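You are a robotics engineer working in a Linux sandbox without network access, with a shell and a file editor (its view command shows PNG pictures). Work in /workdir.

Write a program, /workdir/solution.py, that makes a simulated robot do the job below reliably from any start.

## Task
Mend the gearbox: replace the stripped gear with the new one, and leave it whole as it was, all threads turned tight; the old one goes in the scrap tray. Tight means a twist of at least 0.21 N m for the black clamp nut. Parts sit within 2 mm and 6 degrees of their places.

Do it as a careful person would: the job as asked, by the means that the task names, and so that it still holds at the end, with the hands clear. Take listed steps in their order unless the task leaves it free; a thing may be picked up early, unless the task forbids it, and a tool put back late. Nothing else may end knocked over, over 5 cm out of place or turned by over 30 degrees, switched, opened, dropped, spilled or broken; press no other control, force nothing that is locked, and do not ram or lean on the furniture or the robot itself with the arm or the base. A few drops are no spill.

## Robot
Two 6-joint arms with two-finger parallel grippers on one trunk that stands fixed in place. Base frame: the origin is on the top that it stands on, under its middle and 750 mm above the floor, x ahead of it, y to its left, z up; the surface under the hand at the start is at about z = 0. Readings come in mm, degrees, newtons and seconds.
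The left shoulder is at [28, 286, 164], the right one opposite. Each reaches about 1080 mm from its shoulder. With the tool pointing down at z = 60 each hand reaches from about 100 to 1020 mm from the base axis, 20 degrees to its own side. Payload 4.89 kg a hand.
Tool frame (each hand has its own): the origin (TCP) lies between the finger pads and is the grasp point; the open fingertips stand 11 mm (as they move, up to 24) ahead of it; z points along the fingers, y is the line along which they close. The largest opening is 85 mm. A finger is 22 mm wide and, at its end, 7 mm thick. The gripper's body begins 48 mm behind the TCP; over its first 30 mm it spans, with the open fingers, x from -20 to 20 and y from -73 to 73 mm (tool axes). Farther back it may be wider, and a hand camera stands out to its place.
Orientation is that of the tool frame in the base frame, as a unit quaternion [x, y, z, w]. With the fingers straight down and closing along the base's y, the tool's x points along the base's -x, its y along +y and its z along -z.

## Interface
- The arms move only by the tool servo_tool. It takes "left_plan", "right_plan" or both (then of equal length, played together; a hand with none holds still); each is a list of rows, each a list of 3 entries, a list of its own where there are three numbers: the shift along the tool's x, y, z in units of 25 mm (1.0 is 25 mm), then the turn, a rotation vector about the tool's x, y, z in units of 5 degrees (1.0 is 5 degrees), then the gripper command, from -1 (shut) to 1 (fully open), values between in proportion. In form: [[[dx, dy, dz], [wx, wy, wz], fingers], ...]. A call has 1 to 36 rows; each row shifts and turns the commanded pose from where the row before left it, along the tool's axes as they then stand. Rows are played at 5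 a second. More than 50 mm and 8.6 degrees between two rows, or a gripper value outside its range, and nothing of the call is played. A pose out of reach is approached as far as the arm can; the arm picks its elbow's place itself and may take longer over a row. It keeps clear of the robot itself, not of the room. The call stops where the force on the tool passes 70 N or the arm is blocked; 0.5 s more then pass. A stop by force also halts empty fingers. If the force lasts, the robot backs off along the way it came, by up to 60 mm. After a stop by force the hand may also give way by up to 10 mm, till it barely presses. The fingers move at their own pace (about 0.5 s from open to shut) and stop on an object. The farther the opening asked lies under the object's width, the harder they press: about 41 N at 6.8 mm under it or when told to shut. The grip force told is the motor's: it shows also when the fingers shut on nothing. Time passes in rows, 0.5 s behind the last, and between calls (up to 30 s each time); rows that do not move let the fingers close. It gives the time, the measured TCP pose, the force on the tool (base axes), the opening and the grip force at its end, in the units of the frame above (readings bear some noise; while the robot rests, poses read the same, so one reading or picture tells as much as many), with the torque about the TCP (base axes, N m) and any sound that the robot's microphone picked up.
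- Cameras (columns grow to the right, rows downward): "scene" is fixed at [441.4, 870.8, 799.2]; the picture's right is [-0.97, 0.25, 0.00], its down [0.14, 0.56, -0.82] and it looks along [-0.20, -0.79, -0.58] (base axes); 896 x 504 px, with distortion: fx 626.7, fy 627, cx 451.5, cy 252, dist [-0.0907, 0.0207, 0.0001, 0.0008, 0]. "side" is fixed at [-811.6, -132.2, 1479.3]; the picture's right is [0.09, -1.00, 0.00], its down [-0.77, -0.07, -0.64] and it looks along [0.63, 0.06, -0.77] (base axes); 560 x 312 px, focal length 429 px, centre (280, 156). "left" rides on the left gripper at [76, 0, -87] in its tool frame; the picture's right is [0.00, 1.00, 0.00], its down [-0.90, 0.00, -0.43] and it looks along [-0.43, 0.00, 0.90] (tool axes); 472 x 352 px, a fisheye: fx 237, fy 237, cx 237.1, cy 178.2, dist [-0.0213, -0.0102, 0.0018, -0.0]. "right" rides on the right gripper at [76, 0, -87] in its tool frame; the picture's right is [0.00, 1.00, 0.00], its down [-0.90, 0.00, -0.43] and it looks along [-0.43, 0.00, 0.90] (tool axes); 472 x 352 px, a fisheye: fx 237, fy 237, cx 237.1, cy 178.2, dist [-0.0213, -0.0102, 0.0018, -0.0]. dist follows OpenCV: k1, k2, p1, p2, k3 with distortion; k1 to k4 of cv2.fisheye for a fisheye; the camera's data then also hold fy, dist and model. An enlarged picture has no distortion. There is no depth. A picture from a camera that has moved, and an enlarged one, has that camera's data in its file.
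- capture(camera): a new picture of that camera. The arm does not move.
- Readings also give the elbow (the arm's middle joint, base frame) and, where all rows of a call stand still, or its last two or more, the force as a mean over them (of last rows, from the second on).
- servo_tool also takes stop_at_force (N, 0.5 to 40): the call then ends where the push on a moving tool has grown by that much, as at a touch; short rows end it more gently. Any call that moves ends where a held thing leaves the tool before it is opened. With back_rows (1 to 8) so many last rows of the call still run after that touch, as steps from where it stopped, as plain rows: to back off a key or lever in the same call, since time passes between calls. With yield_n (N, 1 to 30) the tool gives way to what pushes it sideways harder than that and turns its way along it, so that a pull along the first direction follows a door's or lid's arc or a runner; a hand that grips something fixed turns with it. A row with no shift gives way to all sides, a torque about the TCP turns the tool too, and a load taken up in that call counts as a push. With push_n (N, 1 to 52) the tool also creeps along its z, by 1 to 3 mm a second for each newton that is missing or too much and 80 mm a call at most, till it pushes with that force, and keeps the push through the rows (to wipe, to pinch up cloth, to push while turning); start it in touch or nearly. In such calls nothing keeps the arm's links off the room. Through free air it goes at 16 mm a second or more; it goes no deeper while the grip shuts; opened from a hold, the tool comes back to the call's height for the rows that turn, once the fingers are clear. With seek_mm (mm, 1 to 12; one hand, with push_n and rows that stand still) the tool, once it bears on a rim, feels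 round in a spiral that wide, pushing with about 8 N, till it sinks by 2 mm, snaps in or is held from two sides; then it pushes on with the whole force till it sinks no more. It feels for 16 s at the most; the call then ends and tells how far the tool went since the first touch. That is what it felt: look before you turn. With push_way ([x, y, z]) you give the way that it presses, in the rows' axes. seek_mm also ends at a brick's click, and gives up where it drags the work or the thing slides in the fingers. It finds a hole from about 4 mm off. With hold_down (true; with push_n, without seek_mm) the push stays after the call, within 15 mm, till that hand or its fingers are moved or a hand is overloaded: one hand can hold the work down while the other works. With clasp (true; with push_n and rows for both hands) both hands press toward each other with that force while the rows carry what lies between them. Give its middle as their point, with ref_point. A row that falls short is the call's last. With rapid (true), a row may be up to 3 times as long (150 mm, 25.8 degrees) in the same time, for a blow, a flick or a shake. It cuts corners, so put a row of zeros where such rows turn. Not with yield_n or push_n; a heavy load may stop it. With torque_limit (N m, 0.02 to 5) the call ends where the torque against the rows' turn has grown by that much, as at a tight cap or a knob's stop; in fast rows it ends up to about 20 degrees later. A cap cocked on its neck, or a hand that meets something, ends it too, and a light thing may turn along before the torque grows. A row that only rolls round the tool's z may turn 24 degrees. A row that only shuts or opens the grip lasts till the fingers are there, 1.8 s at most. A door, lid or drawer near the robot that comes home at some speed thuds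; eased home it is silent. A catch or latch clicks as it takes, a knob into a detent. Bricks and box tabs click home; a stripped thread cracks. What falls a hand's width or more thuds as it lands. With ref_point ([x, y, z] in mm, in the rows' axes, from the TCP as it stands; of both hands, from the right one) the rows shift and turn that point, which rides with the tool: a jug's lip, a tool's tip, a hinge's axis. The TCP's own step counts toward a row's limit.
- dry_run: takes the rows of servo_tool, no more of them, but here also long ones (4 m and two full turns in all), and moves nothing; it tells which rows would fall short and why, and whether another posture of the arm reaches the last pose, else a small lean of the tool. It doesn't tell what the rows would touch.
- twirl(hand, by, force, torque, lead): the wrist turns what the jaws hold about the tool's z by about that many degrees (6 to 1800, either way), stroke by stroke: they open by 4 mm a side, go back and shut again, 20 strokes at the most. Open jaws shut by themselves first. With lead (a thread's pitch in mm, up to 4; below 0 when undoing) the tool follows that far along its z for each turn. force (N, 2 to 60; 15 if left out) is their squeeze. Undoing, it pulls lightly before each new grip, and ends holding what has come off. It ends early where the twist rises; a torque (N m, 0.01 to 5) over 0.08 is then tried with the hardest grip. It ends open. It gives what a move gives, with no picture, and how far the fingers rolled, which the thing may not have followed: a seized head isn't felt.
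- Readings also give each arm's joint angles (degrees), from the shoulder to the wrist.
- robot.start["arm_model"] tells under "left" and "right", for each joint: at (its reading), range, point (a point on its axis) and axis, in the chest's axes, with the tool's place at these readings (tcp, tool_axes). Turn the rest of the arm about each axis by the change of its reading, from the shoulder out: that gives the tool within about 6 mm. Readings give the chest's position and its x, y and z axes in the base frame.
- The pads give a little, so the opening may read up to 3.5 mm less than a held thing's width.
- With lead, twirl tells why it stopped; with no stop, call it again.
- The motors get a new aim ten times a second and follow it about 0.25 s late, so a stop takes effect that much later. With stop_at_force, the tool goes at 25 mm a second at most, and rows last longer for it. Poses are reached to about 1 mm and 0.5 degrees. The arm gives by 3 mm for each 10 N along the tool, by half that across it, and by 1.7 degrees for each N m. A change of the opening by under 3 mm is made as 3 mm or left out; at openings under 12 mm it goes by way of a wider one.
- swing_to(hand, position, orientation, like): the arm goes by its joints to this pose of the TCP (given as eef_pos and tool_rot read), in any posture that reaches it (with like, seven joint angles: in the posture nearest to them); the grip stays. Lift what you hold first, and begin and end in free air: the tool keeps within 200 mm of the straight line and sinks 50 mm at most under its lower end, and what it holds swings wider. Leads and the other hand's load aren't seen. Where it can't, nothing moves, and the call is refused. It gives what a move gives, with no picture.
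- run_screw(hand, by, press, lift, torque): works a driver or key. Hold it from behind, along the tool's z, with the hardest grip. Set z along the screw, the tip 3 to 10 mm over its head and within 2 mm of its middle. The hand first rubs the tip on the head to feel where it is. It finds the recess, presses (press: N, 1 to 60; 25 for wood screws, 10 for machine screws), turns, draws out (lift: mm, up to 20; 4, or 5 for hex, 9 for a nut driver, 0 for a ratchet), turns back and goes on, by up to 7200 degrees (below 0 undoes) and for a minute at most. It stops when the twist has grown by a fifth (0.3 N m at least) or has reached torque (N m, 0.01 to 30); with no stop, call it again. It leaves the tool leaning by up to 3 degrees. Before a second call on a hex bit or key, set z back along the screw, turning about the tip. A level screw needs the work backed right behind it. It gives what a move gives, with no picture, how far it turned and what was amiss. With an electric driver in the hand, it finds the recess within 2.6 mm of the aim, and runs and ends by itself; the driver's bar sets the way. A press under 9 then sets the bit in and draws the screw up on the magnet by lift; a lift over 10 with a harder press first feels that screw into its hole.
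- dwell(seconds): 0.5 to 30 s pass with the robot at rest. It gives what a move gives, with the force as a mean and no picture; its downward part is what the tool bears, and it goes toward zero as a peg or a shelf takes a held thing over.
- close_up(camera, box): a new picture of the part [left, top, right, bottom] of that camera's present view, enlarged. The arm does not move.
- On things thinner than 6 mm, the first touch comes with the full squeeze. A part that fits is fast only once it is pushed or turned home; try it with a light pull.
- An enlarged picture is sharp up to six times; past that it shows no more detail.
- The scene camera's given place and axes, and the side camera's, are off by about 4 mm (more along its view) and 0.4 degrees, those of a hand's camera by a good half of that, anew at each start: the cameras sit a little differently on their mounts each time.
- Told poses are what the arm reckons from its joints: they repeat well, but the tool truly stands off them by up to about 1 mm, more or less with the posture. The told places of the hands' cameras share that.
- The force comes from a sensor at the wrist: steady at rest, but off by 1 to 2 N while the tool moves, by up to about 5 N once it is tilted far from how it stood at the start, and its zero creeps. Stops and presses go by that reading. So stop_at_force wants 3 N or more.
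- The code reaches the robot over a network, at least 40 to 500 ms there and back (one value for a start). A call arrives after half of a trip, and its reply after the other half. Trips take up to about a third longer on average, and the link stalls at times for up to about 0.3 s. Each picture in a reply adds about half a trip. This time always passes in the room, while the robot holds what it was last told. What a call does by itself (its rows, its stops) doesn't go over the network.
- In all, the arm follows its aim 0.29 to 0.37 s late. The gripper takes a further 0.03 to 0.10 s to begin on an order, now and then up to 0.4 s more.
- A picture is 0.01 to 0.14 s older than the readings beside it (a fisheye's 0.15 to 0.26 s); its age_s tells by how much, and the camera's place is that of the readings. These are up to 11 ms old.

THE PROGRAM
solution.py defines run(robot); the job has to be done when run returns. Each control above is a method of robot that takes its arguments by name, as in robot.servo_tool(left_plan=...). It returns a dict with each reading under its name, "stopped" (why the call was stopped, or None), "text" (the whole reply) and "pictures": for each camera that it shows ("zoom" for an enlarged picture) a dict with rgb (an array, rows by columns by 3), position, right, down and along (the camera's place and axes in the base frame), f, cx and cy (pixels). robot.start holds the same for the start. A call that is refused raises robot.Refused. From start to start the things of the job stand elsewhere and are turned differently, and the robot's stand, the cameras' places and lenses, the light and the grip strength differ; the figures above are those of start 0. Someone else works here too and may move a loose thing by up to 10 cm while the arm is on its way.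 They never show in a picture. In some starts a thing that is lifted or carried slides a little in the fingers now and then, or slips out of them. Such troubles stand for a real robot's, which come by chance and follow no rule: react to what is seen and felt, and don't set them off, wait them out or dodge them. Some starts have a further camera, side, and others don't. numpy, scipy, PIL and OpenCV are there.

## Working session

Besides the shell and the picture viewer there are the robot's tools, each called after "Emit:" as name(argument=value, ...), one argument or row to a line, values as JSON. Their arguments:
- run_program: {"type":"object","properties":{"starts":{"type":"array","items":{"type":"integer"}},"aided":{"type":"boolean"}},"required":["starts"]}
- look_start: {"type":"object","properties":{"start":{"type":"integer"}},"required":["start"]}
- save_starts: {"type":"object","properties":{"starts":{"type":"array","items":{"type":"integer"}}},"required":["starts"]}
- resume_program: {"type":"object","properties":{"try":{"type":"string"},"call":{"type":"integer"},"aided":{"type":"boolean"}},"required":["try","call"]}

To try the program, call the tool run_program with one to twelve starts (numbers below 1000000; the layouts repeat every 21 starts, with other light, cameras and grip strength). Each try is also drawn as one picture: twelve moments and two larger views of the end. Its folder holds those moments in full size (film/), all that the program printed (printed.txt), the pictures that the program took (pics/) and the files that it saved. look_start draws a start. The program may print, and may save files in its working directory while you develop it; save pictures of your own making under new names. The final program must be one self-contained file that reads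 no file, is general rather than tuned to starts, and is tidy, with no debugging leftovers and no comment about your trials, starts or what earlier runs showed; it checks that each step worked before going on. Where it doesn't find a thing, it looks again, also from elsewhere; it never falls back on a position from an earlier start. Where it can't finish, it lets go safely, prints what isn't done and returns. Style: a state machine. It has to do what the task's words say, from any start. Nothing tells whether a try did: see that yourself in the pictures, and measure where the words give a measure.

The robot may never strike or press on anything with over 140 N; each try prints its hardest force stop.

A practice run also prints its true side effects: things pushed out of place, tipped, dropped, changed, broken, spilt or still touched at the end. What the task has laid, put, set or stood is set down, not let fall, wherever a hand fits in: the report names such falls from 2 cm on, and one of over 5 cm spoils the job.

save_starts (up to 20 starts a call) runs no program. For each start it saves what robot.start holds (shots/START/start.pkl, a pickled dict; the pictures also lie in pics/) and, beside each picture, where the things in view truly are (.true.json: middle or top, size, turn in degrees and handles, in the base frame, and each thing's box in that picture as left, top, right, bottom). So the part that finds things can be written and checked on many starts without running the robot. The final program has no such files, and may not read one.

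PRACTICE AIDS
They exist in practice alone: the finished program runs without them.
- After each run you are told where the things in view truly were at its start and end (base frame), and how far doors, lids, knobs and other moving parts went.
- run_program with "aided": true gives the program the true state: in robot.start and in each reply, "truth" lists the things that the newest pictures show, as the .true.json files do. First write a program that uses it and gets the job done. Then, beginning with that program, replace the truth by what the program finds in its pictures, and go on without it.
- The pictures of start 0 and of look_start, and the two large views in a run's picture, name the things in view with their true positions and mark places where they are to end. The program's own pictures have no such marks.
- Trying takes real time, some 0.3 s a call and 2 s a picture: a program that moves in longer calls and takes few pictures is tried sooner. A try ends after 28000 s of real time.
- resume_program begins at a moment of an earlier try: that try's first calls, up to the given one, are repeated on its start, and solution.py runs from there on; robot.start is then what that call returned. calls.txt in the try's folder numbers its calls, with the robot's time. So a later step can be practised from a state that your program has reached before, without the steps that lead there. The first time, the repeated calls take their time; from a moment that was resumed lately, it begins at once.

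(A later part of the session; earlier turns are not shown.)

```bash
cd /workdir && cat src/a_geometry.py src/b_view.py src/e_arm.py src/g_plan.py
```

```text
"""Mends the gearbox: takes it apart, swaps the stripped gear for the new one and builds it up again.

Lengths are in mm and angles in degrees. Poses are 4 x 4 matrices in the base frame unless their name says
otherwise; a part's own frame has its origin where its axis meets its underside.
"""
import itertools
from dataclasses import dataclass

import cv2
import numpy as np
from scipy import fft, ndimage
from scipy.spatial.transform import Rotation

UP = np.array([0.0, 0.0, 1.0])


# ---------------------------------------------------------------------------------------------- geometry

def shift(x=0.0, y=0.0, z=0.0):
    pose = np.eye(4)
    pose[:3, 3] = x, y, z
    return pose


def turn(x=0.0, y=0.0, z=0.0):
    pose = np.eye(4)
    pose[:3, :3] = cv2.Rodrigues(np.radians(np.array([x, y, z], float)))[0]
    return pose


def tipping(start, end):
    """The least turn that takes one direction to another."""
    across = np.cross(start, end) + [1e-8, 0, 0]
    return turn(*unit(across) * np.degrees(np.arctan2(length(across), start @ end)))


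def upright(point, yaw=0.0):
    return shift(*point) @ turn(z=yaw)


def inverse(pose):
    return np.linalg.inv(pose)


def carried(pose, points):
    return np.asarray(points, float) @ pose[:3, :3].T + pose[:3, 3]


def turn_of(pose):
    return Rotation.from_matrix(pose[:3, :3]).as_rotvec(degrees=True)


def bearing(vector):
    return float(np.degrees(np.arctan2(vector[1], vector[0])))


def heading(angle):
    angle = np.radians(angle)
    return np.stack([np.cos(angle), np.sin(angle), np.zeros_like(angle)], -1)


def yaw_of(pose):
    return bearing(pose[:3, 0])


def tilt_of(pose):
    return float(np.degrees(np.arccos(np.clip(pose[2, 2], -1, 1))))


def wrap(angle, period=360.0):
    return (angle + period / 2) % period - period / 2


def length(vector):
    return np.linalg.norm(vector, axis=-1)


def unit(vector):
    return vector / np.maximum(length(vector), 1e-9)[..., None]


def apart(a, b):
    """The level distance between two poses."""
    return float(length(a[:2, 3] - b[:2, 3]))


# ---------------------------------------------------------------------------------------------- pictures

def fingertip(opening):
    """How far the fingertips stand ahead of the TCP at this opening."""
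    return float(np.interp(opening, [0, 28, 36, 50, 68, 85], [24.0, 23.7, 22.8, 20.7, 16.8, 11.0]))


class View:
    """A hand camera's picture, with the poses of the camera and of its hand."""

    def __init__(self, data, mount_error, tool, opening):
        self.data = data
        self.rgb = data["rgb"]
        self.told = shift(*data["position"])
        axes = np.column_stack([data["right"], data["down"], data["along"]])
        self.told[:3, :3] = Rotation.from_matrix(axes).as_matrix()
        self.pose = self.told @ mount_error
        self.tool, self.opening = tool, opening
        self.screens = []
        self.tone = cv2.GaussianBlur(np.log(self.rgb.astype(np.float32) + 25), (0, 0), 0.8)

    @property
    def eye(self):
        return self.pose[:3, 3]

    def pixels(self, local):
        """Where points, given in the camera's frame, lie in the picture."""
        flat, depth = local[..., :2], local[..., 2:]
        if self.data.get("model") == "fisheye":
            off_axis = np.maximum(length(flat), 1e-9)[..., None]
            angle = np.minimum(np.arctan2(off_axis, depth), 1.5)
            flat = flat / off_axis * angle * np.polyval([*self.data["dist"][::-1], 1], angle ** 2)
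        else:
            flat = flat / np.maximum(depth, 1.0)
        focal = [self.data["f"], self.data.get("fy", self.data["f"])]
        return flat * focal + [self.data["cx"] - 0.5, self.data["cy"] - 0.5]

    def project(self, points):
        return self.pixels(carried(inverse(self.pose), points))

    def scale(self, point):
        """Pixels to the millimetre at this point."""
        return self.data["f"] / length(np.asarray(point) - self.eye)

    def sees(self, points):
        """Which points lie in the picture, hidden neither by the gripper nor by a disc listed in screens."""
        local = carried(inverse(self.pose), points)
        spot = self.pixels(local)
        seen = ((spot > 3) & (spot < np.array(self.rgb.shape[1::-1]) - 4)).all(-1)
        seen &= local[..., 2] > 0.53 * length(local)
        to_tool = inverse(self.tool)
        tip = fingertip(self.opening)
        for x, reach, thickness in ((11, tip + 1, 11), (0, tip + 1, 11), (-11, tip + 1, 11), (8, tip - 22, 30),
                                    (-8, tip - 22, 30), (18, tip - 38, 50), (-18, tip - 38, 50)):
            before, hit = self._crossing(to_tool, points, 0, x)
            side = np.abs(hit[..., 1]) - self.opening / 2
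            finger = (side > -1) & (side < thickness) & (hit[..., 2] < reach)
            seen &= ~(before & (finger | (hit[..., 2] < -42)))
        for pose, radius in self.screens:
            before, hit = self._crossing(inverse(pose), points, 2, 0)
            seen &= ~(before & (length(hit) < radius))
        return seen

    def _crossing(self, to_frame, points, axis, level):
        """Where the rays to points cross a coordinate plane of a frame, and whether they do so on their way."""
        eye = carried(to_frame, self.eye)
        ray = carried(to_frame, points) - eye
        share = (level - eye[axis]) / np.where(np.abs(ray[..., axis]) < 1e-6, 1e-6, ray[..., axis])
        return (share > 0) & (share < 0.997), eye + ray * share[..., None]

    def sample(self, image, points):
        spot = self.project(points).astype(np.float32)
        return cv2.remap(image, spot[..., 0], spot[..., 1], cv2.INTER_LINEAR, borderMode=cv2.BORDER_REPLICATE)


def grid(centre, half, step):
    """A level grid of points that reaches half (one length, or one each for x and y) from its centre."""
    counts = np.round(np.broadcast_to(half, 2) / step)
    x, y = np.meshgrid(*(np.arange(-count, count + 1) * step for count in counts), indexing="ij")
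    return np.dstack([x, y, np.zeros_like(x)]) + centre


# ---------------------------------------------------------------------------------------------- the arm's shape
# Bodies are sets of balls: arrays whose last axis holds x, y, z and the radius.

UPPER_ARM, FOREARM, WRIST, ROLL_LIMIT = 425.0, 392.0, 242.0, 170.0


def pointing_down(point, yaw=0.0, lean=0.0):
    """A tool pose whose camera looks along yaw; a lean tips the fingers toward the camera's side."""
    return upright(point, yaw) @ turn(y=180 + lean)


def shoulder_of(side):
    return np.array([60.0, 420.0 * side, 164.0])


def rod(start, end, radius, count):
    centres = np.linspace(start, end, count, axis=-2)
    return np.concatenate([centres, np.full_like(centres[..., :1], radius)], -1)


def riding(tools, balls):
    """Balls that are fixed in the tool frame, at each of several tool poses."""
    centres = np.einsum("nij,kj->nki", tools[:, :3, :3], balls[:, :3]) + tools[:, None, :3, 3]
    return np.dstack([centres, np.broadcast_to(balls[:, 3], centres.shape[:2])])


def gap(a, b):
    squares = ((a[..., :, None, :3] - b[..., None, :, :3]) ** 2).sum(-1)
    return (np.sqrt(squares) - a[..., :, None, 3] - b[..., None, :, 3]).min((-2, -1))


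MAST = np.vstack([rod([0, 0, 0], [0, 0, 30], 45, 2), rod([-70, 0, 90], [25, 0, 90], 30, 5),
                  rod([0, 0, 100], [-148, 0, 700], 22, 30)])
GRIPPER = np.vstack([rod([0, 0, -140], [0, 0, -90], 43, 3), rod([55, 0, -99], [80, 0, -99], 19, 2),
                     rod([0, -50, -62], [0, 50, -62], 21, 5)])


class Posture:
    """Where an arm's links are at each of several tool poses."""

    def __init__(self, side, tools):
        shoulder, axis = shoulder_of(side), tools[:, :3, 2]
        wrist = tools[:, :3, 3] - WRIST * axis
        away = wrist - shoulder
        radius = length(away[:, :2])
        self.swing = np.degrees(np.arctan2(away[:, 1], away[:, 0]) + side * np.arcsin(134 / np.maximum(radius, 134)))
        out = heading(self.swing)
        inward = side * np.cross(out, UP)
        link = unit((axis * out).sum(1)[:, None] * UP - axis[:, 2:] * out)
        bend = wrist - 100 * link
        ahead, above = ((bend - shoulder) * out).sum(1), (bend - shoulder)[:, 2]
        span = np.hypot(ahead, above)
        cosine = (UPPER_ARM ** 2 + span ** 2 - FOREARM ** 2) / (2 * UPPER_ARM * span)
        slope = (np.arctan2(ahead, above) - np.arccos(np.clip(cosine, -1, 1)))[:, None]
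        elbow = shoulder + UPPER_ARM * (np.sin(slope) * out + np.cos(slope) * UP)
        self.roll = np.degrees(np.arctan2((link * tools[:, :3, 1]).sum(1), -(link * tools[:, :3, 0]).sum(1)))
        self.slack = np.min([UPPER_ARM + FOREARM - 8 - span, radius - 165, 5 * (ROLL_LIMIT - np.abs(self.roll)),
                             300 * (0.92 - np.abs((axis * inward).sum(1)))], 0)
        base = np.broadcast_to(shoulder, out.shape)
        self.root = np.hstack([rod(base - 110 * UP, base, 72, 3),
                               rod(base + 138 * inward, elbow + 148 * inward, 81, 12)])
        self.middle = np.hstack([rod(elbow + 7 * inward, elbow + 70 * inward, 70, 2),
                                 rod(elbow + 7 * inward, bend - 127 * inward, 55, 10),
                                 rod(bend - 140 * inward, bend - 20 * inward, 50, 4)])
        self.end = np.hstack([rod(bend - 25 * link, bend + 100 * link, 46, 4),
                              rod(wrist - 20 * axis, wrist + 100 * axis, 44, 4), riding(tools, GRIPPER)])
        self.whole = np.hstack([self.root, self.middle, self.end])


# ---------------------------------------------------------------------------------------------- planning

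HOVER_HEIGHT, HANDOVER_GAP, ARM_GAP = 152.0, 70.0, 22.0


def hovering(tool):
    return raised(tool, max(HOVER_HEIGHT - tool[2, 3], 0.0))


def stood_off(tool, by):
    """A hovering pose drawn back so that the camera looks past a held part."""
    return shift(*-by * unit(tool[:3, 0] * [1, 1, 0])) @ hovering(tool)


class Planner:
    """Chooses poses and ways that keep the arms clear of each other, of the mast and of what is on the table.

    A pose has two margins: `firm` to the robot and the known things, which has to be positive, and `loose` to the
    space that was not seen free, which is only preferred.
    """

    def __init__(self, hands, room):
        self.hands, self.room, self.things = hands, room, list
        self.failed, self.bumps = [], []

    def other(self, hand):
        return next(other for other in self.hands if other is not hand)

    def rests(self, hand):
        """Poses high up in which an idle arm can wait."""
        poses = []
        for swing, reach in itertools.product(hand.side * np.array([15.0, 0.0, 35.0, -20.0]), (400, 320)):
            point = shoulder_of(hand.side) + reach * heading(swing) + 134 * heading(swing - 90 * hand.side)
            poses.append(pointing_down([*point[:2], 650], swing))
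        return np.array(poses)[self.margins(hand, np.array(poses), hand.tips())[0] > 0]

    def margins(self, hand, tools, tips, travelling=True):
        """For each pose the firm margin (but for the other arm), each ball's loose margin, and the balls."""
        posture, tips = Posture(hand.side, tools), riding(tools, tips)
        balls = np.hstack([posture.whole, tips])
        checked = balls if travelling else posture.whole
        firm = [posture.slack, gap(np.hstack([posture.end, tips]), posture.root) - ARM_GAP, gap(balls, MAST) - 6,
                (balls[..., 0] - balls[..., 3]).min(1) - self.room.back,
                (posture.end[..., 2] - posture.end[..., 3]).min(1) - 8]
        firm += [3 * ((thing.distance(checked[:, 3:, :3]) - checked[:, 3:, 3]).min(1) - 4) for thing in self.things()]
        firm += [length(tools[:, :3, 3] - point) - 60 for who, point in self.bumps if who is hand]
        return np.min(firm, 0), self.room.gaps(checked[:, posture.root.shape[1]:]), balls

    def costs(self, hand, options, tips, travelling=False):
        """Rates options, each a row of poses that the hand has to take. What can't be done costs without end."""
        options = np.asarray(options)
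        shape = options.shape[:2]
        firm, loose, balls = self.margins(hand, options.reshape(-1, 4, 4), tips, travelling)
        firm, loose = firm.reshape(shape).min(1), loose.min(1).reshape(shape)
        balls, other = balls.reshape(*shape, -1, 4)[firm > 0], self.other(hand)
        if len(balls):
            apart_by = [gap(balls, arm).min(1) - ARM_GAP for arm in other.body(self.rests(other))]
            firm[firm > 0] = np.minimum(firm[firm > 0], np.max(apart_by, 0))
        cost = np.maximum(30 - firm, 0) + (0.5 * np.maximum(20 - loose, 0) + 2 * np.maximum(5 - loose, 0)).sum(1)
        return np.where(firm > 0, cost + 100 * self.failures(hand, options).sum(1), np.inf)

    def failures(self, hand, tools):
        """How often the hand has come to grief at each of these poses."""
        return sum(((np.abs(tools - pose) < [0.25, 0.25, 0.1, 15]).all((-2, -1))
                    for who, pose in self.failed if who is hand), np.zeros(tools.shape[:-2]))

    def effort(self, hand, start, goals):
        """Roughly the seconds that it takes to get to each of the goals."""
        goals = np.asarray(goals)
        rolls = Posture(hand.side, goals).roll - hand.posture(start).roll
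        return np.maximum(np.abs(rolls) / 40, length(goals[:, :3, 3] - start[:3, 3]) / 220)

    def make_way(self, hand, poses):
        """Sends the other arm to rest where it is in the way of these poses."""
        other = self.other(hand)
        ends, way = hand.body(np.array([hand.aim, *poses])), hand.body(np.array(next(self.ways(hand, poses[0]))))
        rests = np.array([other.aim] * int(other.aim[2, 3] > 410) + list(self.rests(other)))
        room = [min(gap(ends, arm).min(), 70) + 0.2 * min(gap(way, arm).min(), 70) for arm in other.body(rests)]
        rest = rests[np.argmax(room - np.arange(len(rests)) - 20 * self.failures(other, rests))]
        if not np.allclose(rest, other.aim, atol=1):
            self.travel(other, rest)

    def ways(self, hand, goal):
        """Tracks from the hand's aim to a goal, the lowest and shortest first."""
        shoulder = shoulder_of(hand.side)

        def lifted(pose, height):
            away = (carried(pose, -WRIST * UP) - shoulder) * [1, 1, 0]
            pull = max(length(away) - 90 - np.sqrt(790 ** 2 - (height + 80) ** 2), 0)
            return shift(*(height - pose[2, 3]) * UP - pull * unit(away)) @ pose

        def roll(start, end):
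            return (hand.posture(end).roll - hand.posture(start).roll)[0]

        def round_shoulder(start, end, bulge):
            swings = np.linspace(hand.posture(start).swing[0], hand.posture(end).swing[0], 5)
            frames = [upright(shoulder, swing) for swing in swings]
            first, last = (inverse(frames[k]) @ pose @ shift(z=-WRIST) for k, pose in ((0, start), (-1, end)))
            wrists = between(first, last, roll=roll(start, end), count=4)
            return [frame @ shift(x=bulge) @ wrist @ shift(z=WRIST) for frame, wrist in zip(frames[1:-1], wrists)]

        def through(*corners):
            track = [hand.aim]
            for corner in corners:
                if not np.allclose(corner, track[-1], atol=0.01):
                    track += between(track[-1], corner, roll=roll(track[-1], corner)) + [corner]
            return track[1:-1] or [goal]

        yield through(goal)
        ends = (hand.aim, goal)
        heights = sorted({round(pose[2, 3]) for pose in ends} | {200, 260, 330, 420})
        for height in [height for height in heights if min(pose[2, 3] for pose in ends) - 1 < height < 500]:
            start, end = (pose if height < pose[2, 3] + 5 else lifted(pose, height) for pose in ends)
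            yield through(start, end, goal)
            yield through(start, shift(x=70) @ between(start, end, roll=roll(start, end), count=2)[0], end, goal)
            for bulge in (0, 70):
                yield through(start, *round_shoulder(start, end, bulge), end, goal)
        direct, chance = through(goal), np.random.default_rng(0)
        for _ in range(60):
            picks = np.sort(chance.integers(len(direct), size=2))
            yield through(*(shift(*chance.normal([0, 0, 60], 70)) @ direct[pick] for pick in picks), goal)

    def free_way(self, hand, goal):
        other, fallback = self.other(hand).body(), []
        for track in self.ways(hand, goal):
            fine = [pose for a, b in zip([hand.aim, *track], track) for pose in between(a, b, 16)]
            firm, loose, balls = self.margins(hand, np.array([hand.aim, *fine]), hand.tips())
            firm = np.minimum(firm, gap(balls, other) - ARM_GAP)
            if firm.min() < min(0, firm[0] - 1, firm[-1] - 1):
                continue
            shortfall = (np.minimum(12, loose[[0, -1]].min(0) - 3) - loose).max()
            if shortfall > 0:
                fallback.append((shortfall, track))
            elif hand.can_follow(track):
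                return track
        for shortfall, track in sorted(fallback, key=lambda entry: entry[0])[:3]:
            if shortfall < 25 + 5 * len(self.failed) and hand.can_follow(track):
                return track
        return None

    def travel(self, hand, goal):
        """Takes a hand to a pose in free air."""
        start, track = hand.aim, self.free_way(hand, goal)
        if track and not hand.follow(track + track[-1:]):
            return
        if track:
            self.bumps.append((hand, hand.aim[:3, 3]))
            hand.retrace([start, *track])
        self.failed += [(hand, goal), (self.other(hand), self.other(hand).aim)]
        raise Trouble(f"the {hand.name} arm found no free way")

    def meeting(self, giver, grasps):
        """A pose in the air for the giver's load, and the grasp by which the other hand can take it there."""
        taker = self.other(giver)
        places = itertools.product((200, 280, 360), (-80, 0, 80), (220, 380), range(0, 360, 30), range(0, 360, 90))
        options = [(upright(point, yaw) @ turn(y=90) @ turn(z=roll), grasp)
                   for *point, yaw, roll in places for grasp in grasps]
        giving = np.array([pose @ inverse(giver.hold) for pose, _ in options])
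        taking = np.array([pose @ grasp.tool for pose, grasp in options])
        firm = gap(Posture(giver.side, giving).whole, Posture(taker.side, taking).whole) - 50
        costs = 0.05 * giving[:, 2, 3]
        for (hand, tools), back in itertools.product(((giver, giving), (taker, taking)), (0, HANDOVER_GAP)):
            tools = tools @ shift(z=-back)
            margin, loose, _ = self.margins(hand, tools, hand.tips())
            firm = np.minimum(firm, margin)
            costs += np.maximum(30 - loose.min(1), 0) + 100 * self.failures(hand, tools)
        if firm.max() <= 0:
            raise Trouble("the hands have no room to meet")
        return options[np.where(firm > 0, costs + np.maximum(80 - firm, 0), np.inf).argmin()]

    def roll_range(self, hand, tool):
        """The widest span of wrist angles through which the hand can roll at a pose."""
        rolls = np.linspace(3 - ROLL_LIMIT, ROLL_LIMIT - 3, 45)
        tools = np.array([tool @ turn(z=roll) for roll in rolls - hand.posture(tool).roll])
        firm, loose, balls = self.margins(hand, tools, finger_balls(40), travelling=False)
        free = np.minimum(firm, gap(balls, self.other(hand).body()) - ARM_GAP) > 0
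        for needed in (8, -10, -np.inf):
            spans = ndimage.label(free & (loose.min(1) > needed))[0]
            span = rolls[spans == 1 + np.bincount(spans, minlength=2)[1:].argmax()]
            if len(span) > 14 or (len(span) > 4 and needed == -np.inf):
                return span[0], span[-1]
        raise Trouble(f"the {hand.name} hand has no room to turn")
```

```bash
cd /workdir && cat src/i_job.py
```

```text
# ---------------------------------------------------------------------------------------------- the job

SNUG, TIGHT, TIGHT_ENOUGH = 0.12, 0.30, 0.25
THREAD_LENGTH, MOST_TURNS = 5.8, 12
RELAY_COST, MOST_SETBACKS_IN_A_ROW, MOST_STEPS = 150.0, 10, 400


class Mender:
    """The state machine. Each state is a method that checks its own result and returns the next state."""

    def __init__(self, robot):
        self.robot, self.hands = robot, [Hand(robot, "left"), Hand(robot, "right")]
        self.bench, self.room = Bench(), Room()
        self.planner = Planner(self.hands, self.room)
        self.eyes = Eyes(self.bench, self.room, self.planner)
        self.hand = self.hands[0]
        self.part = self.goal = self.grasp = self.target = self.taker = self.missing = None
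        self.surveyed = self.tight = self.giving_up = False
        self.nut_height = 0.0
        self.setbacks = self.seating_tries = 0

    def run(self):
        state, steps_left = self.survey, MOST_STEPS
        while state and steps_left:
            try:
                state = state()
            except (Trouble, self.robot.Refused) as trouble:
                print(f"{state.__name__}: {trouble}")
                self.missing = getattr(trouble, "thing", self.missing)
                self.setbacks += 1
                state = self.recover
            steps_left -= 1
            if self.setbacks >= MOST_SETBACKS_IN_A_ROW or steps_left < 15:
                self.giving_up, steps_left = True, min(steps_left, 15)
        self.leave_off()

    # ---- getting to know the table

    def survey(self):
        """Looks over the table from high above; after a setback from other places."""
        for hand in self.hands:
            hand.move(raised(hand.aim, max(420 - hand.aim[2, 3], 0)))
        aside = 35 * (self.setbacks % 5)
        for hand in sorted(self.hands, key=lambda hand: hand.side * hand.aim[1, 3]):
            for x, y, yaw in ((470, 200 + aside, 90), (300 + aside, 130, 0), (300 + aside, 350 + aside, 0)):
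                tool = pointing_down([x, y * hand.side, 440], yaw * hand.side, 25)
                self.planner.make_way(hand, [tool])
                self.planner.travel(hand, tool)
                self.eyes.overlook(hand)
        return self.identify

    def identify(self):
        """Picks the things of the job out of the overviews and takes a closer look at them."""
        bench, eyes = self.bench, self.eyes
        scrap = red_tray(eyes.overviews, [300, 0], (380, 900))
        if scrap is None:
            raise Trouble("the scrap tray is not to be seen")
        cases, trays = eyes.guesses(bench.case), eyes.guesses(bench.spares)[:3 + 2 * self.setbacks]
        bench.scrap.pose, bench.spares.pose = scrap, trays[0]
        bench.move_case(cases[0])
        self.planner.things = bench.standing
        self.room.update(bench.standing())
        for tray in trays:
            if eyes.find(bench.new, raised(tray, bench.TRAY_FLOOR), tries=2):
                bench.spares.pose, bench.new.place = tray, "table"
                break
        else:
            raise Trouble("the new gear is not to be seen")
        if not any(eyes.find(bench.case, guess) for guess in cases):
            raise Trouble("the gearbox is not to be seen")
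        self.room.update(bench.standing())
        self.surveyed, self.setbacks = True, 0
        return self.choose

    def search(self):
        """Finds a thing again that was moved or has fallen."""
        thing, bench, eyes = self.missing, self.bench, self.eyes
        if not isinstance(thing, Part):
            found = eyes.find(thing, thing.pose)
        else:
            stood_upright = thing.place in ("table", "scrap") and self.setbacks < 3
            thing.place = "lost"
            aside = 170 * heading(100.0 * self.setbacks) * (self.setbacks > 4)
            found = (stood_upright and eyes.find(thing, thing.pose, 2)) or eyes.seek(thing, thing.pose[:3, 3] + aside)
            if found:
                bench.sort_in(thing)
        if not found:
            raise Trouble(f"the {thing.name} is not to be seen")
        self.missing = None
        return self.carry if self.hand.load else self.choose

    # ---- deciding

    def choose(self):
        """Picks the next part to move and where it goes."""
        bench = self.bench
        astray = [part for part in bench.parts if part.place in ("lost", "askew")]
        if self.giving_up or not self.undone():
            return self.withdraw
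        if astray:
            self.part, self.goal = astray[-1], "table"
            if self.part.place == "lost":
                self.missing = self.part
                return self.search
        elif bench.old.place == "scrap":
            self.part = next((part for part in bench.parts[2:] if part.place != "case"), bench.nut)
            self.goal = "case"
        else:
            self.part = bench.inside()[-1] if bench.old.place == "case" else bench.old
            self.goal = "scrap" if self.part is bench.old else "table"
        return self.approach

    def undone(self):
        bench = self.bench
        return ([f"the {bench.old.name} is not in the scrap tray"] * (bench.old.place != "scrap")
                + [f"the {part.name} is not in its place" for part in bench.parts[2:] if part.place != "case"]
                + ["the clamp nut has not been tightened"] * (not self.tight))

    def targets(self):
        """The poses in which the part may end."""
        if self.goal == "case":
            return self.bench.seats(self.part)
        spots = [(0, 0)] + [(x, y) for x in (-20, 20) for y in (-12, 12)]
        return [self.bench.scrap.pose @ upright([x, y, self.bench.TRAY_FLOOR], yaw)
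                for x, y in spots for yaw in range(0, 360, 60)]

    def stations(self, tool):
        """The poses that a hand passes to put a part down."""
        return [stood_off(tool, self.part.stand_off)] * (self.goal == "case") + [hovering(tool), tool]

    def onward(self, hand, grasp):
        """The cost of bringing the part to its goal by this grasp, and the hand that has to take it up anew, if any."""
        part, planner = self.part, self.planner
        relay = RELAY_COST * (1 + 2 * part.relays)
        if self.goal == "table":
            return 0.0, None
        if self.goal == "case" and abs(grasp.lean) > part.most_lean:
            return relay, hand
        ends = np.array([self.stations(target @ grasp.tool) for target in self.targets()])
        cost = planner.costs(hand, ends, finger_balls(part.width + 14))
        cost = (cost + planner.effort(hand, part.pose @ grasp.tool, ends[:, -1])).min()
        return (cost, None) if cost < np.inf else (relay, planner.other(hand))

    def plan(self, hands):
        """Chooses the hand and its grasp. Where no hand reaches both ends, the part goes by way of the table."""
        part, planner = self.part, self.planner
        grasps = part.grasps(part.most_lean if part.place == "case" else 45)
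        if not grasps:
            raise Trouble(f"the {part.name} cannot be taken as it lies")
        tools = np.array([part.pose @ grasp.tool for grasp in grasps])
        drawbacks = np.array([1.5 * abs(grasp.lean) + 180 - tilt_of(tool) + 10 * bool(part.middle) * abs(grasp.tool[0, 0])
                              for grasp, tool in zip(grasps, tools)])
        if part.place != "case":
            clutter = self.bench.clutter(part)
            drawbacks += [40 * max(3 - finger_room(tool, grasp.width, clutter), 0) for grasp, tool in zip(grasps, tools)]
        least = np.inf
        for hand in hands:
            costs = drawbacks + planner.costs(hand, [[tool, hovering(tool)] for tool in tools], finger_balls(50))
            costs += planner.effort(hand, hand.aim, tools) + 12 * (not hand.calibrated) + 4 * (hand.aim[2, 3] > 400)
            for index in np.argsort(costs):
                if costs[index] >= least:
                    break
                cost, taker = self.onward(hand, grasps[index])
                if costs[index] + cost < least:
                    least, self.hand, self.grasp, self.taker = costs[index] + cost, hand, grasps[index], taker
        if least == np.inf:
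            raise Trouble(f"no hand reaches the {part.name}")
        return part.pose @ self.grasp.tool

    # ---- taking a part

    def approach(self):
        """Hovers over the part and measures it."""
        tool = self.plan(self.hands)
        self.hand.spread = WIDE_OPEN
        self.planner.make_way(self.hand, [hovering(tool), tool])
        self.planner.travel(self.hand, hovering(tool))
        if self.part.place != "askew":
            self.eyes.sight(self.hand, self.part)
        return self.take

    def take(self):
        """Comes down around the part and shuts the fingers on it."""
        hand, part, bench = self.hand, self.part, self.bench
        tool = self.plan([hand])
        if apart(tool, hand.aim) > 6 or length(turn_of(inverse(tool) @ hand.aim)) > 8:
            self.planner.make_way(hand, [hovering(tool), tool])
            self.planner.travel(hand, hovering(tool))
        top = max(part.pose[2, 3] + part.size[2], {"case": 88, "askew": 100}.get(part.place, 0))
        way = unit(UP - tool[2, 1] * tool[:3, 1])
        clear = shift(*way * (top + 8 - part.pose[2, 3] - part.bite))
        hand.spread = self.grasp.width + 12
        hand.move(clear @ tool, 30)
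        if part.place == "table":
            self.eyes.sight(hand, part)
            tool = part.pose @ self.grasp.tool
        hand.settle(clear @ tool, (0.6, 0.6, 1.0))
        blocked = hand.feel(tool, 6, 5) and length((hand.tool - tool)[:3, 3]) > 2
        if blocked or not hand.grip(part, self.grasp.width):
            self.planner.failed.append((hand, tool))
            if part.place == "askew" or self.setbacks > 1:
                part.place = "lost"
            raise Trouble(f"the fingers did not get hold of the {part.name}")
        self.seating_tries = 0
        if part is bench.nut and apart(part.pose, bench.seats(part)[0]) < 3:
            self.target, self.tight, self.nut_height = bench.seats(part)[0], False, part.pose[2, 3] - part.seat[2]
            return self.run_down if self.goal == "case" else self.unscrew
        return self.lift

    def thread_holds(self):
        """Pulls lightly at the nut."""
        return self.hand.feel(raised(self.hand.aim, 3), 3, 1)

    def turn_nut(self, roll, **options):
        """Rolls the wrist to an angle while following the thread. Tells whether the twist stopped it."""
        start = self.hand.posture().roll[0]
        stopped = self.hand.roll(roll - start, (roll - start) / 360, **options)
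        self.nut_height -= (self.hand.posture().roll[0] - start) / 360
        return stopped

    def regrip(self, roll):
        """Lets go of the nut and takes it again with the wrist at another angle. Gives the twist read in between."""
        hand, nut = self.hand, self.bench.nut
        height = nut.seat[2] + np.clip(self.nut_height, 0, THREAD_LENGTH) + nut.grasp(0).tool[2, 3]
        point = [*hand.tool[:2, 3], height]
        hand.set_fingers(nut.width + 8)
        hand.roll(roll - hand.posture().roll[0])
        hand.settle(pointing_down(point, yaw_of(hand.aim) + 180), (0.7, 0.7, 1.2))
        idle = hand.twist
        hand.set_fingers(SHUT)
        return idle

    def unscrew(self):
        low, high = self.planner.roll_range(self.hand, self.hand.aim)
        while self.nut_height < MOST_TURNS:
            self.turn_nut(low)
            if not self.thread_holds():
                return self.lift
            self.regrip(high)
        raise Trouble("the nut does not come off")

    def lift(self):
        hand, part = self.hand, self.part
        if part.place == "table":
            hand.move(hovering(hand.aim), 25)
        elif not hand.draw_up(max(HOVER_HEIGHT, hand.aim[2, 3] + 20)):
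            raise Trouble(f"the {part.name} is stuck")
        part.place = "hand"
        return self.carry

    def carry(self):
        """Decides what becomes of the held part."""
        if self.hand.hold[2, 2] > 0:
            return self.hand_over
        if self.taker or self.giving_up or self.seating_tries >= 3:
            self.goal = "table"
        return self.aim if self.goal == "case" else self.set_down

    def hand_over(self):
        """Passes a part that is held by its foot to the other hand, which takes it by its top."""
        giver, part, planner = self.hand, self.part, self.planner
        taker, back = planner.other(giver), shift(z=-HANDOVER_GAP)
        self.eyes.sight_load(giver)
        across = bearing(inverse(giver.hold)[:3, 1])
        yaws = sorted(part.grasp_yaws, key=lambda yaw: abs(wrap(yaw - across, 180)))[:2]
        taker.spread = part.width + 12
        pose, grasp = planner.meeting(giver, [part.grasp(yaw) for yaw in yaws])
        planner.make_way(giver, [pose @ inverse(giver.hold)])
        planner.travel(giver, pose @ inverse(giver.hold))
        self.eyes.sight_load(giver)
        part.pose = giver.tool @ giver.hold
        tool = part.pose @ grasp.tool
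        planner.travel(taker, tool @ back)
        blocked = taker.feel(tool, 5, 5) and length((taker.tool - tool)[:3, 3]) > 4
        if blocked or not taker.grip(part, grasp.width):
            taker.move(tool @ back, 15)
            raise Trouble(f"the {taker.name} hand did not get hold of the {part.name}")
        self.hand = taker
        giver.let_go()
        giver.move(giver.aim @ back, 15)
        return self.carry

    # ---- putting a part down

    def pick_target(self, targets, costs=0.0):
        """Of poses for the held part, the one that the hand gets to best."""
        hand = self.hand
        ends = np.array([self.stations(target @ inverse(hand.hold)) for target in targets])
        costs = costs + self.planner.costs(hand, ends, finger_balls(self.part.width + 14))
        costs += self.planner.effort(hand, hand.aim, ends[:, -1])
        if costs.min() == np.inf:
            self.goal = "table"
            raise Trouble(f"the {hand.name} hand reaches no place for the {self.part.name}")
        self.planner.make_way(hand, ends[costs.argmin()])
        return targets[costs.argmin()]

    def parking_place(self):
        """A pose for the held part on bare table, well clear of all else."""
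        hand, part = self.hand, self.part
        here = hand.aim @ hand.hold
        spots = self.room.floor[::2, ::2].reshape(-1, 3)
        spots = spots[(self.room.bare_radius(spots) > 40) & (length(spots - here[:3, 3]) < 600) & (spots[:, 0] > 70)]
        yaws = yaw_of(here) + np.arange(0, 360, 30 if part is self.bench.cover else 90)
        poses = np.array([upright(spot, yaw) for spot in spots for yaw in yaws]).reshape(-1, 4, 4)
        footprint = riding(poses, np.vstack([part.balls(), [0, 0, 10, 38]]))
        room = np.min([self.room.bare_radius(footprint[..., :3])]
                      + [thing.level_distance(footprint[..., :3]) for thing in self.bench.standing()], 0)
        room = (room - footprint[..., 3]).min(1)
        costs = length(poses[:, :2, 3] - here[:2, 3]) / 35 + 0.4 * np.maximum(45 - room, 0) + 1e6 * (room < 10)
        if self.taker:
            distance = length((poses[:, :3, 3] - shoulder_of(self.taker.side))[:, :2])
            costs += 1e6 * ((distance < 270) | (distance > 850))
        best = [index for index in np.argsort(costs)[:120 * len(yaws)] if costs[index] < 1e6]
        if not best:
            raise Trouble(f"there is no free place for the {part.name}")
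        poses, costs = poses[best], costs[best]
        if self.taker:
            tools = [[pointing_down(pose[:3, 3] + height * UP) for height in (35, HOVER_HEIGHT)] for pose in poses]
            costs += np.minimum(self.planner.costs(self.taker, tools, finger_balls(50)), RELAY_COST)
        return self.pick_target(poses, costs)

    def set_down(self):
        """Lowers the held part onto the table or into the scrap tray until it stands."""
        hand, part, bench = self.hand, self.part, self.bench
        if self.goal == "scrap":
            targets = self.targets()
            self.target = self.pick_target(targets, np.array([0.5 * apart(t, bench.scrap.pose) for t in targets]))
        else:
            self.target = self.parking_place()
        self.planner.travel(hand, hovering(self.target @ inverse(hand.hold)))
        self.eyes.sight_load(hand)
        if self.goal == "scrap":
            self.eyes.sight_scrap_tray(hand, self.target)
        tool = self.target @ inverse(hand.hold)
        hand.move(raised(tool, 40), 25)
        if not hand.feel(raised(tool, 10), 4, 5):
            hand.feel(raised(tool, -5), 4)
        if self.height() > 7:
            self.planner.failed += [(hand, tool)] * 2
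            raise Trouble(f"the {part.name} met something on its way down")
        return self.release

    def release(self):
        """Lets go, draws back and sees that the part stands where it should."""
        hand, part = self.hand, self.part
        hand.let_go()
        part.pose, part.place, part.relays = self.target, self.goal, part.relays + bool(self.taker)
        hand.move(hovering(hand.aim), 30)
        hand.set_fingers(WIDE_OPEN)
        if not hand.calibrated:
            self.missing, self.setbacks = part, 0
            return self.search
        self.eyes.sight(hand, part)
        self.setbacks = 0
        return self.choose

    # ---- building up

    def aim(self):
        """Measures the gearbox and the held part, and brings the part over its seat."""
        hand = self.hand
        target = self.pick_target(self.targets())
        self.planner.travel(hand, stood_off(target @ inverse(hand.hold), self.part.stand_off))
        self.eyes.sight_case(hand)
        self.eyes.sight_load(hand)
        self.target = min(self.targets(), key=lambda seat: abs(wrap(yaw_of(seat) - yaw_of(target))))
        hand.move(hovering(self.target @ inverse(hand.hold)), 30)
        return self.seat

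    def height(self):
        """How far the held part is above its target."""
        return (self.hand.tool @ self.hand.hold)[2, 3] - self.target[2, 3]

    def sink(self):
        """Lowers the held part as far as it goes; where it catches on a shaft's edge, a firmer push follows."""
        hand = self.hand
        for _ in range(3):
            if not hand.feel(raised(hand.aim, -self.height() - 9), 5):
                raise Trouble(f"nothing was felt under the {self.part.name}")
            caught = self.height()
            if caught < 9:
                return
            hand.feel(raised(hand.aim, -5), 9, 1)
            if self.height() > caught - 1:
                return

    def seat(self):
        """Lowers the part onto its shaft, feeling for the hole and turning teeth into mesh where need be."""
        hand, part, bench = self.hand, self.part, self.bench
        self.seating_tries += 1
        entry = {bench.new: 87, bench.output: 90, bench.cover: 98, bench.nut: 87}[part] - part.seat[2]
        above = raised(self.target @ inverse(hand.hold), entry + 5)
        hand.feel(above, 6, 5)
        hand.settle(above)
        self.sink()
        if part is bench.nut:
            return self.catch_thread
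        if self.height() > 13:
            hand.press([hand.aim] * 3, 6, seek_mm=3)
            self.sink()
        for angle in (1, -2, 3, -4) if part is bench.cover else (4, -8, 12):
            if 4 < self.height() < 13:
                held = hand.aim @ hand.hold
                turns = np.linspace(0, angle, abs(angle) + 1)[1:]
                hand.press([held @ turn(z=by) @ inverse(hand.hold) for by in turns], 4)
        if 1.2 < self.height() <= 4:
            hand.press([hand.aim] * 2, 6)
        if self.height() > 4:
            raise Trouble(f"the {part.name} did not go home")
        return self.release

    def catch_thread(self):
        hand, nut = self.hand, self.part
        if not self.thread_holds():
            hand.feel(raised(hand.aim, -8), 4)
            hand.press([hand.aim] * 3, 8, seek_mm=4)
            if not self.thread_holds():
                raise Trouble("the nut did not catch its thread")
        hand.follow([raised(hand.aim, -1)])
        nut.pose, nut.place, self.nut_height = self.target, "case", THREAD_LENGTH
        return self.run_down

    def run_down(self):
        """Screws the nut down stroke by stroke until it feels snug."""
        low, high = self.planner.roll_range(self.hand, self.hand.aim)
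        while self.nut_height > THREAD_LENGTH - MOST_TURNS:
            if self.turn_nut(high, torque_limit=SNUG):
                return self.tighten
            self.regrip(low)
        raise Trouble("the nut does not run down")

    def tighten(self):
        """Turns on in small steps until the wrist reads a twist well over the one asked for."""
        hand, twists = self.hand, []
        low, high = self.planner.roll_range(hand, hand.aim)
        idle = self.regrip(max(min(hand.posture().roll[0], high - 70), low))
        while len(twists) < 17:
            hand.roll(4)
            twists.append(hand.twist - idle)
            if (len(twists) > 1 and min(twists[-2:]) > TIGHT) or (len(twists) > 9 and np.median(twists[-5:]) > TIGHT_ENOUGH):
                self.tight = True
                return self.release
            if len(twists) > 5 and np.median(twists[-3:]) < 0.7 * SNUG:
                return self.run_down
        raise Trouble("the nut does not get tight")

    # ---- setbacks and ending

    def recover(self):
        """Gets the hand clear after a setback and takes up the work as the bench now stands."""
        hand = self.hand
        if self.setbacks > 1:
            self.planner.failed.append((hand, hand.aim))
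        if hand.load and hand.load.place != "hand":
            hand.let_go()
        if not hand.draw_up(HOVER_HEIGHT) and hand.load:
            hand.load.pose, hand.load.place = hand.tool @ hand.hold, "lost"
            return self.recover
        if not hand.load:
            hand.set_fingers(WIDE_OPEN)
        if not self.giving_up and (self.missing or not self.surveyed):
            return self.search if self.surveyed else self.survey
        if hand.load:
            return self.carry
        return self.withdraw if self.setbacks % 2 == 0 else self.choose

    def withdraw(self):
        """Takes the hands up and out of the way, for a fresh start or for good."""
        for hand in self.hands:
            if hand.aim[2, 3] < 400:
                rests = self.planner.rests(hand)
                rest = rests[self.planner.failures(hand, rests).argmin()]
                self.planner.make_way(hand, [rest])
                self.planner.travel(hand, rest)
        return self.choose if self.undone() and not self.giving_up else None

    def leave_off(self):
        """Puts down what a hand may still hold, and tells how the job stands."""
        for hand in self.hands:
            if hand.load:
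                hand.feel(raised(hand.aim, -hand.aim[2, 3]), 4, 5)
                hand.let_go()
                hand.draw_up(HOVER_HEIGHT)
        print("Not done: " + "; ".join(self.undone()) + "." if self.undone() else "The gearbox is mended.")


def run(robot):
    Mender(robot).run()
```

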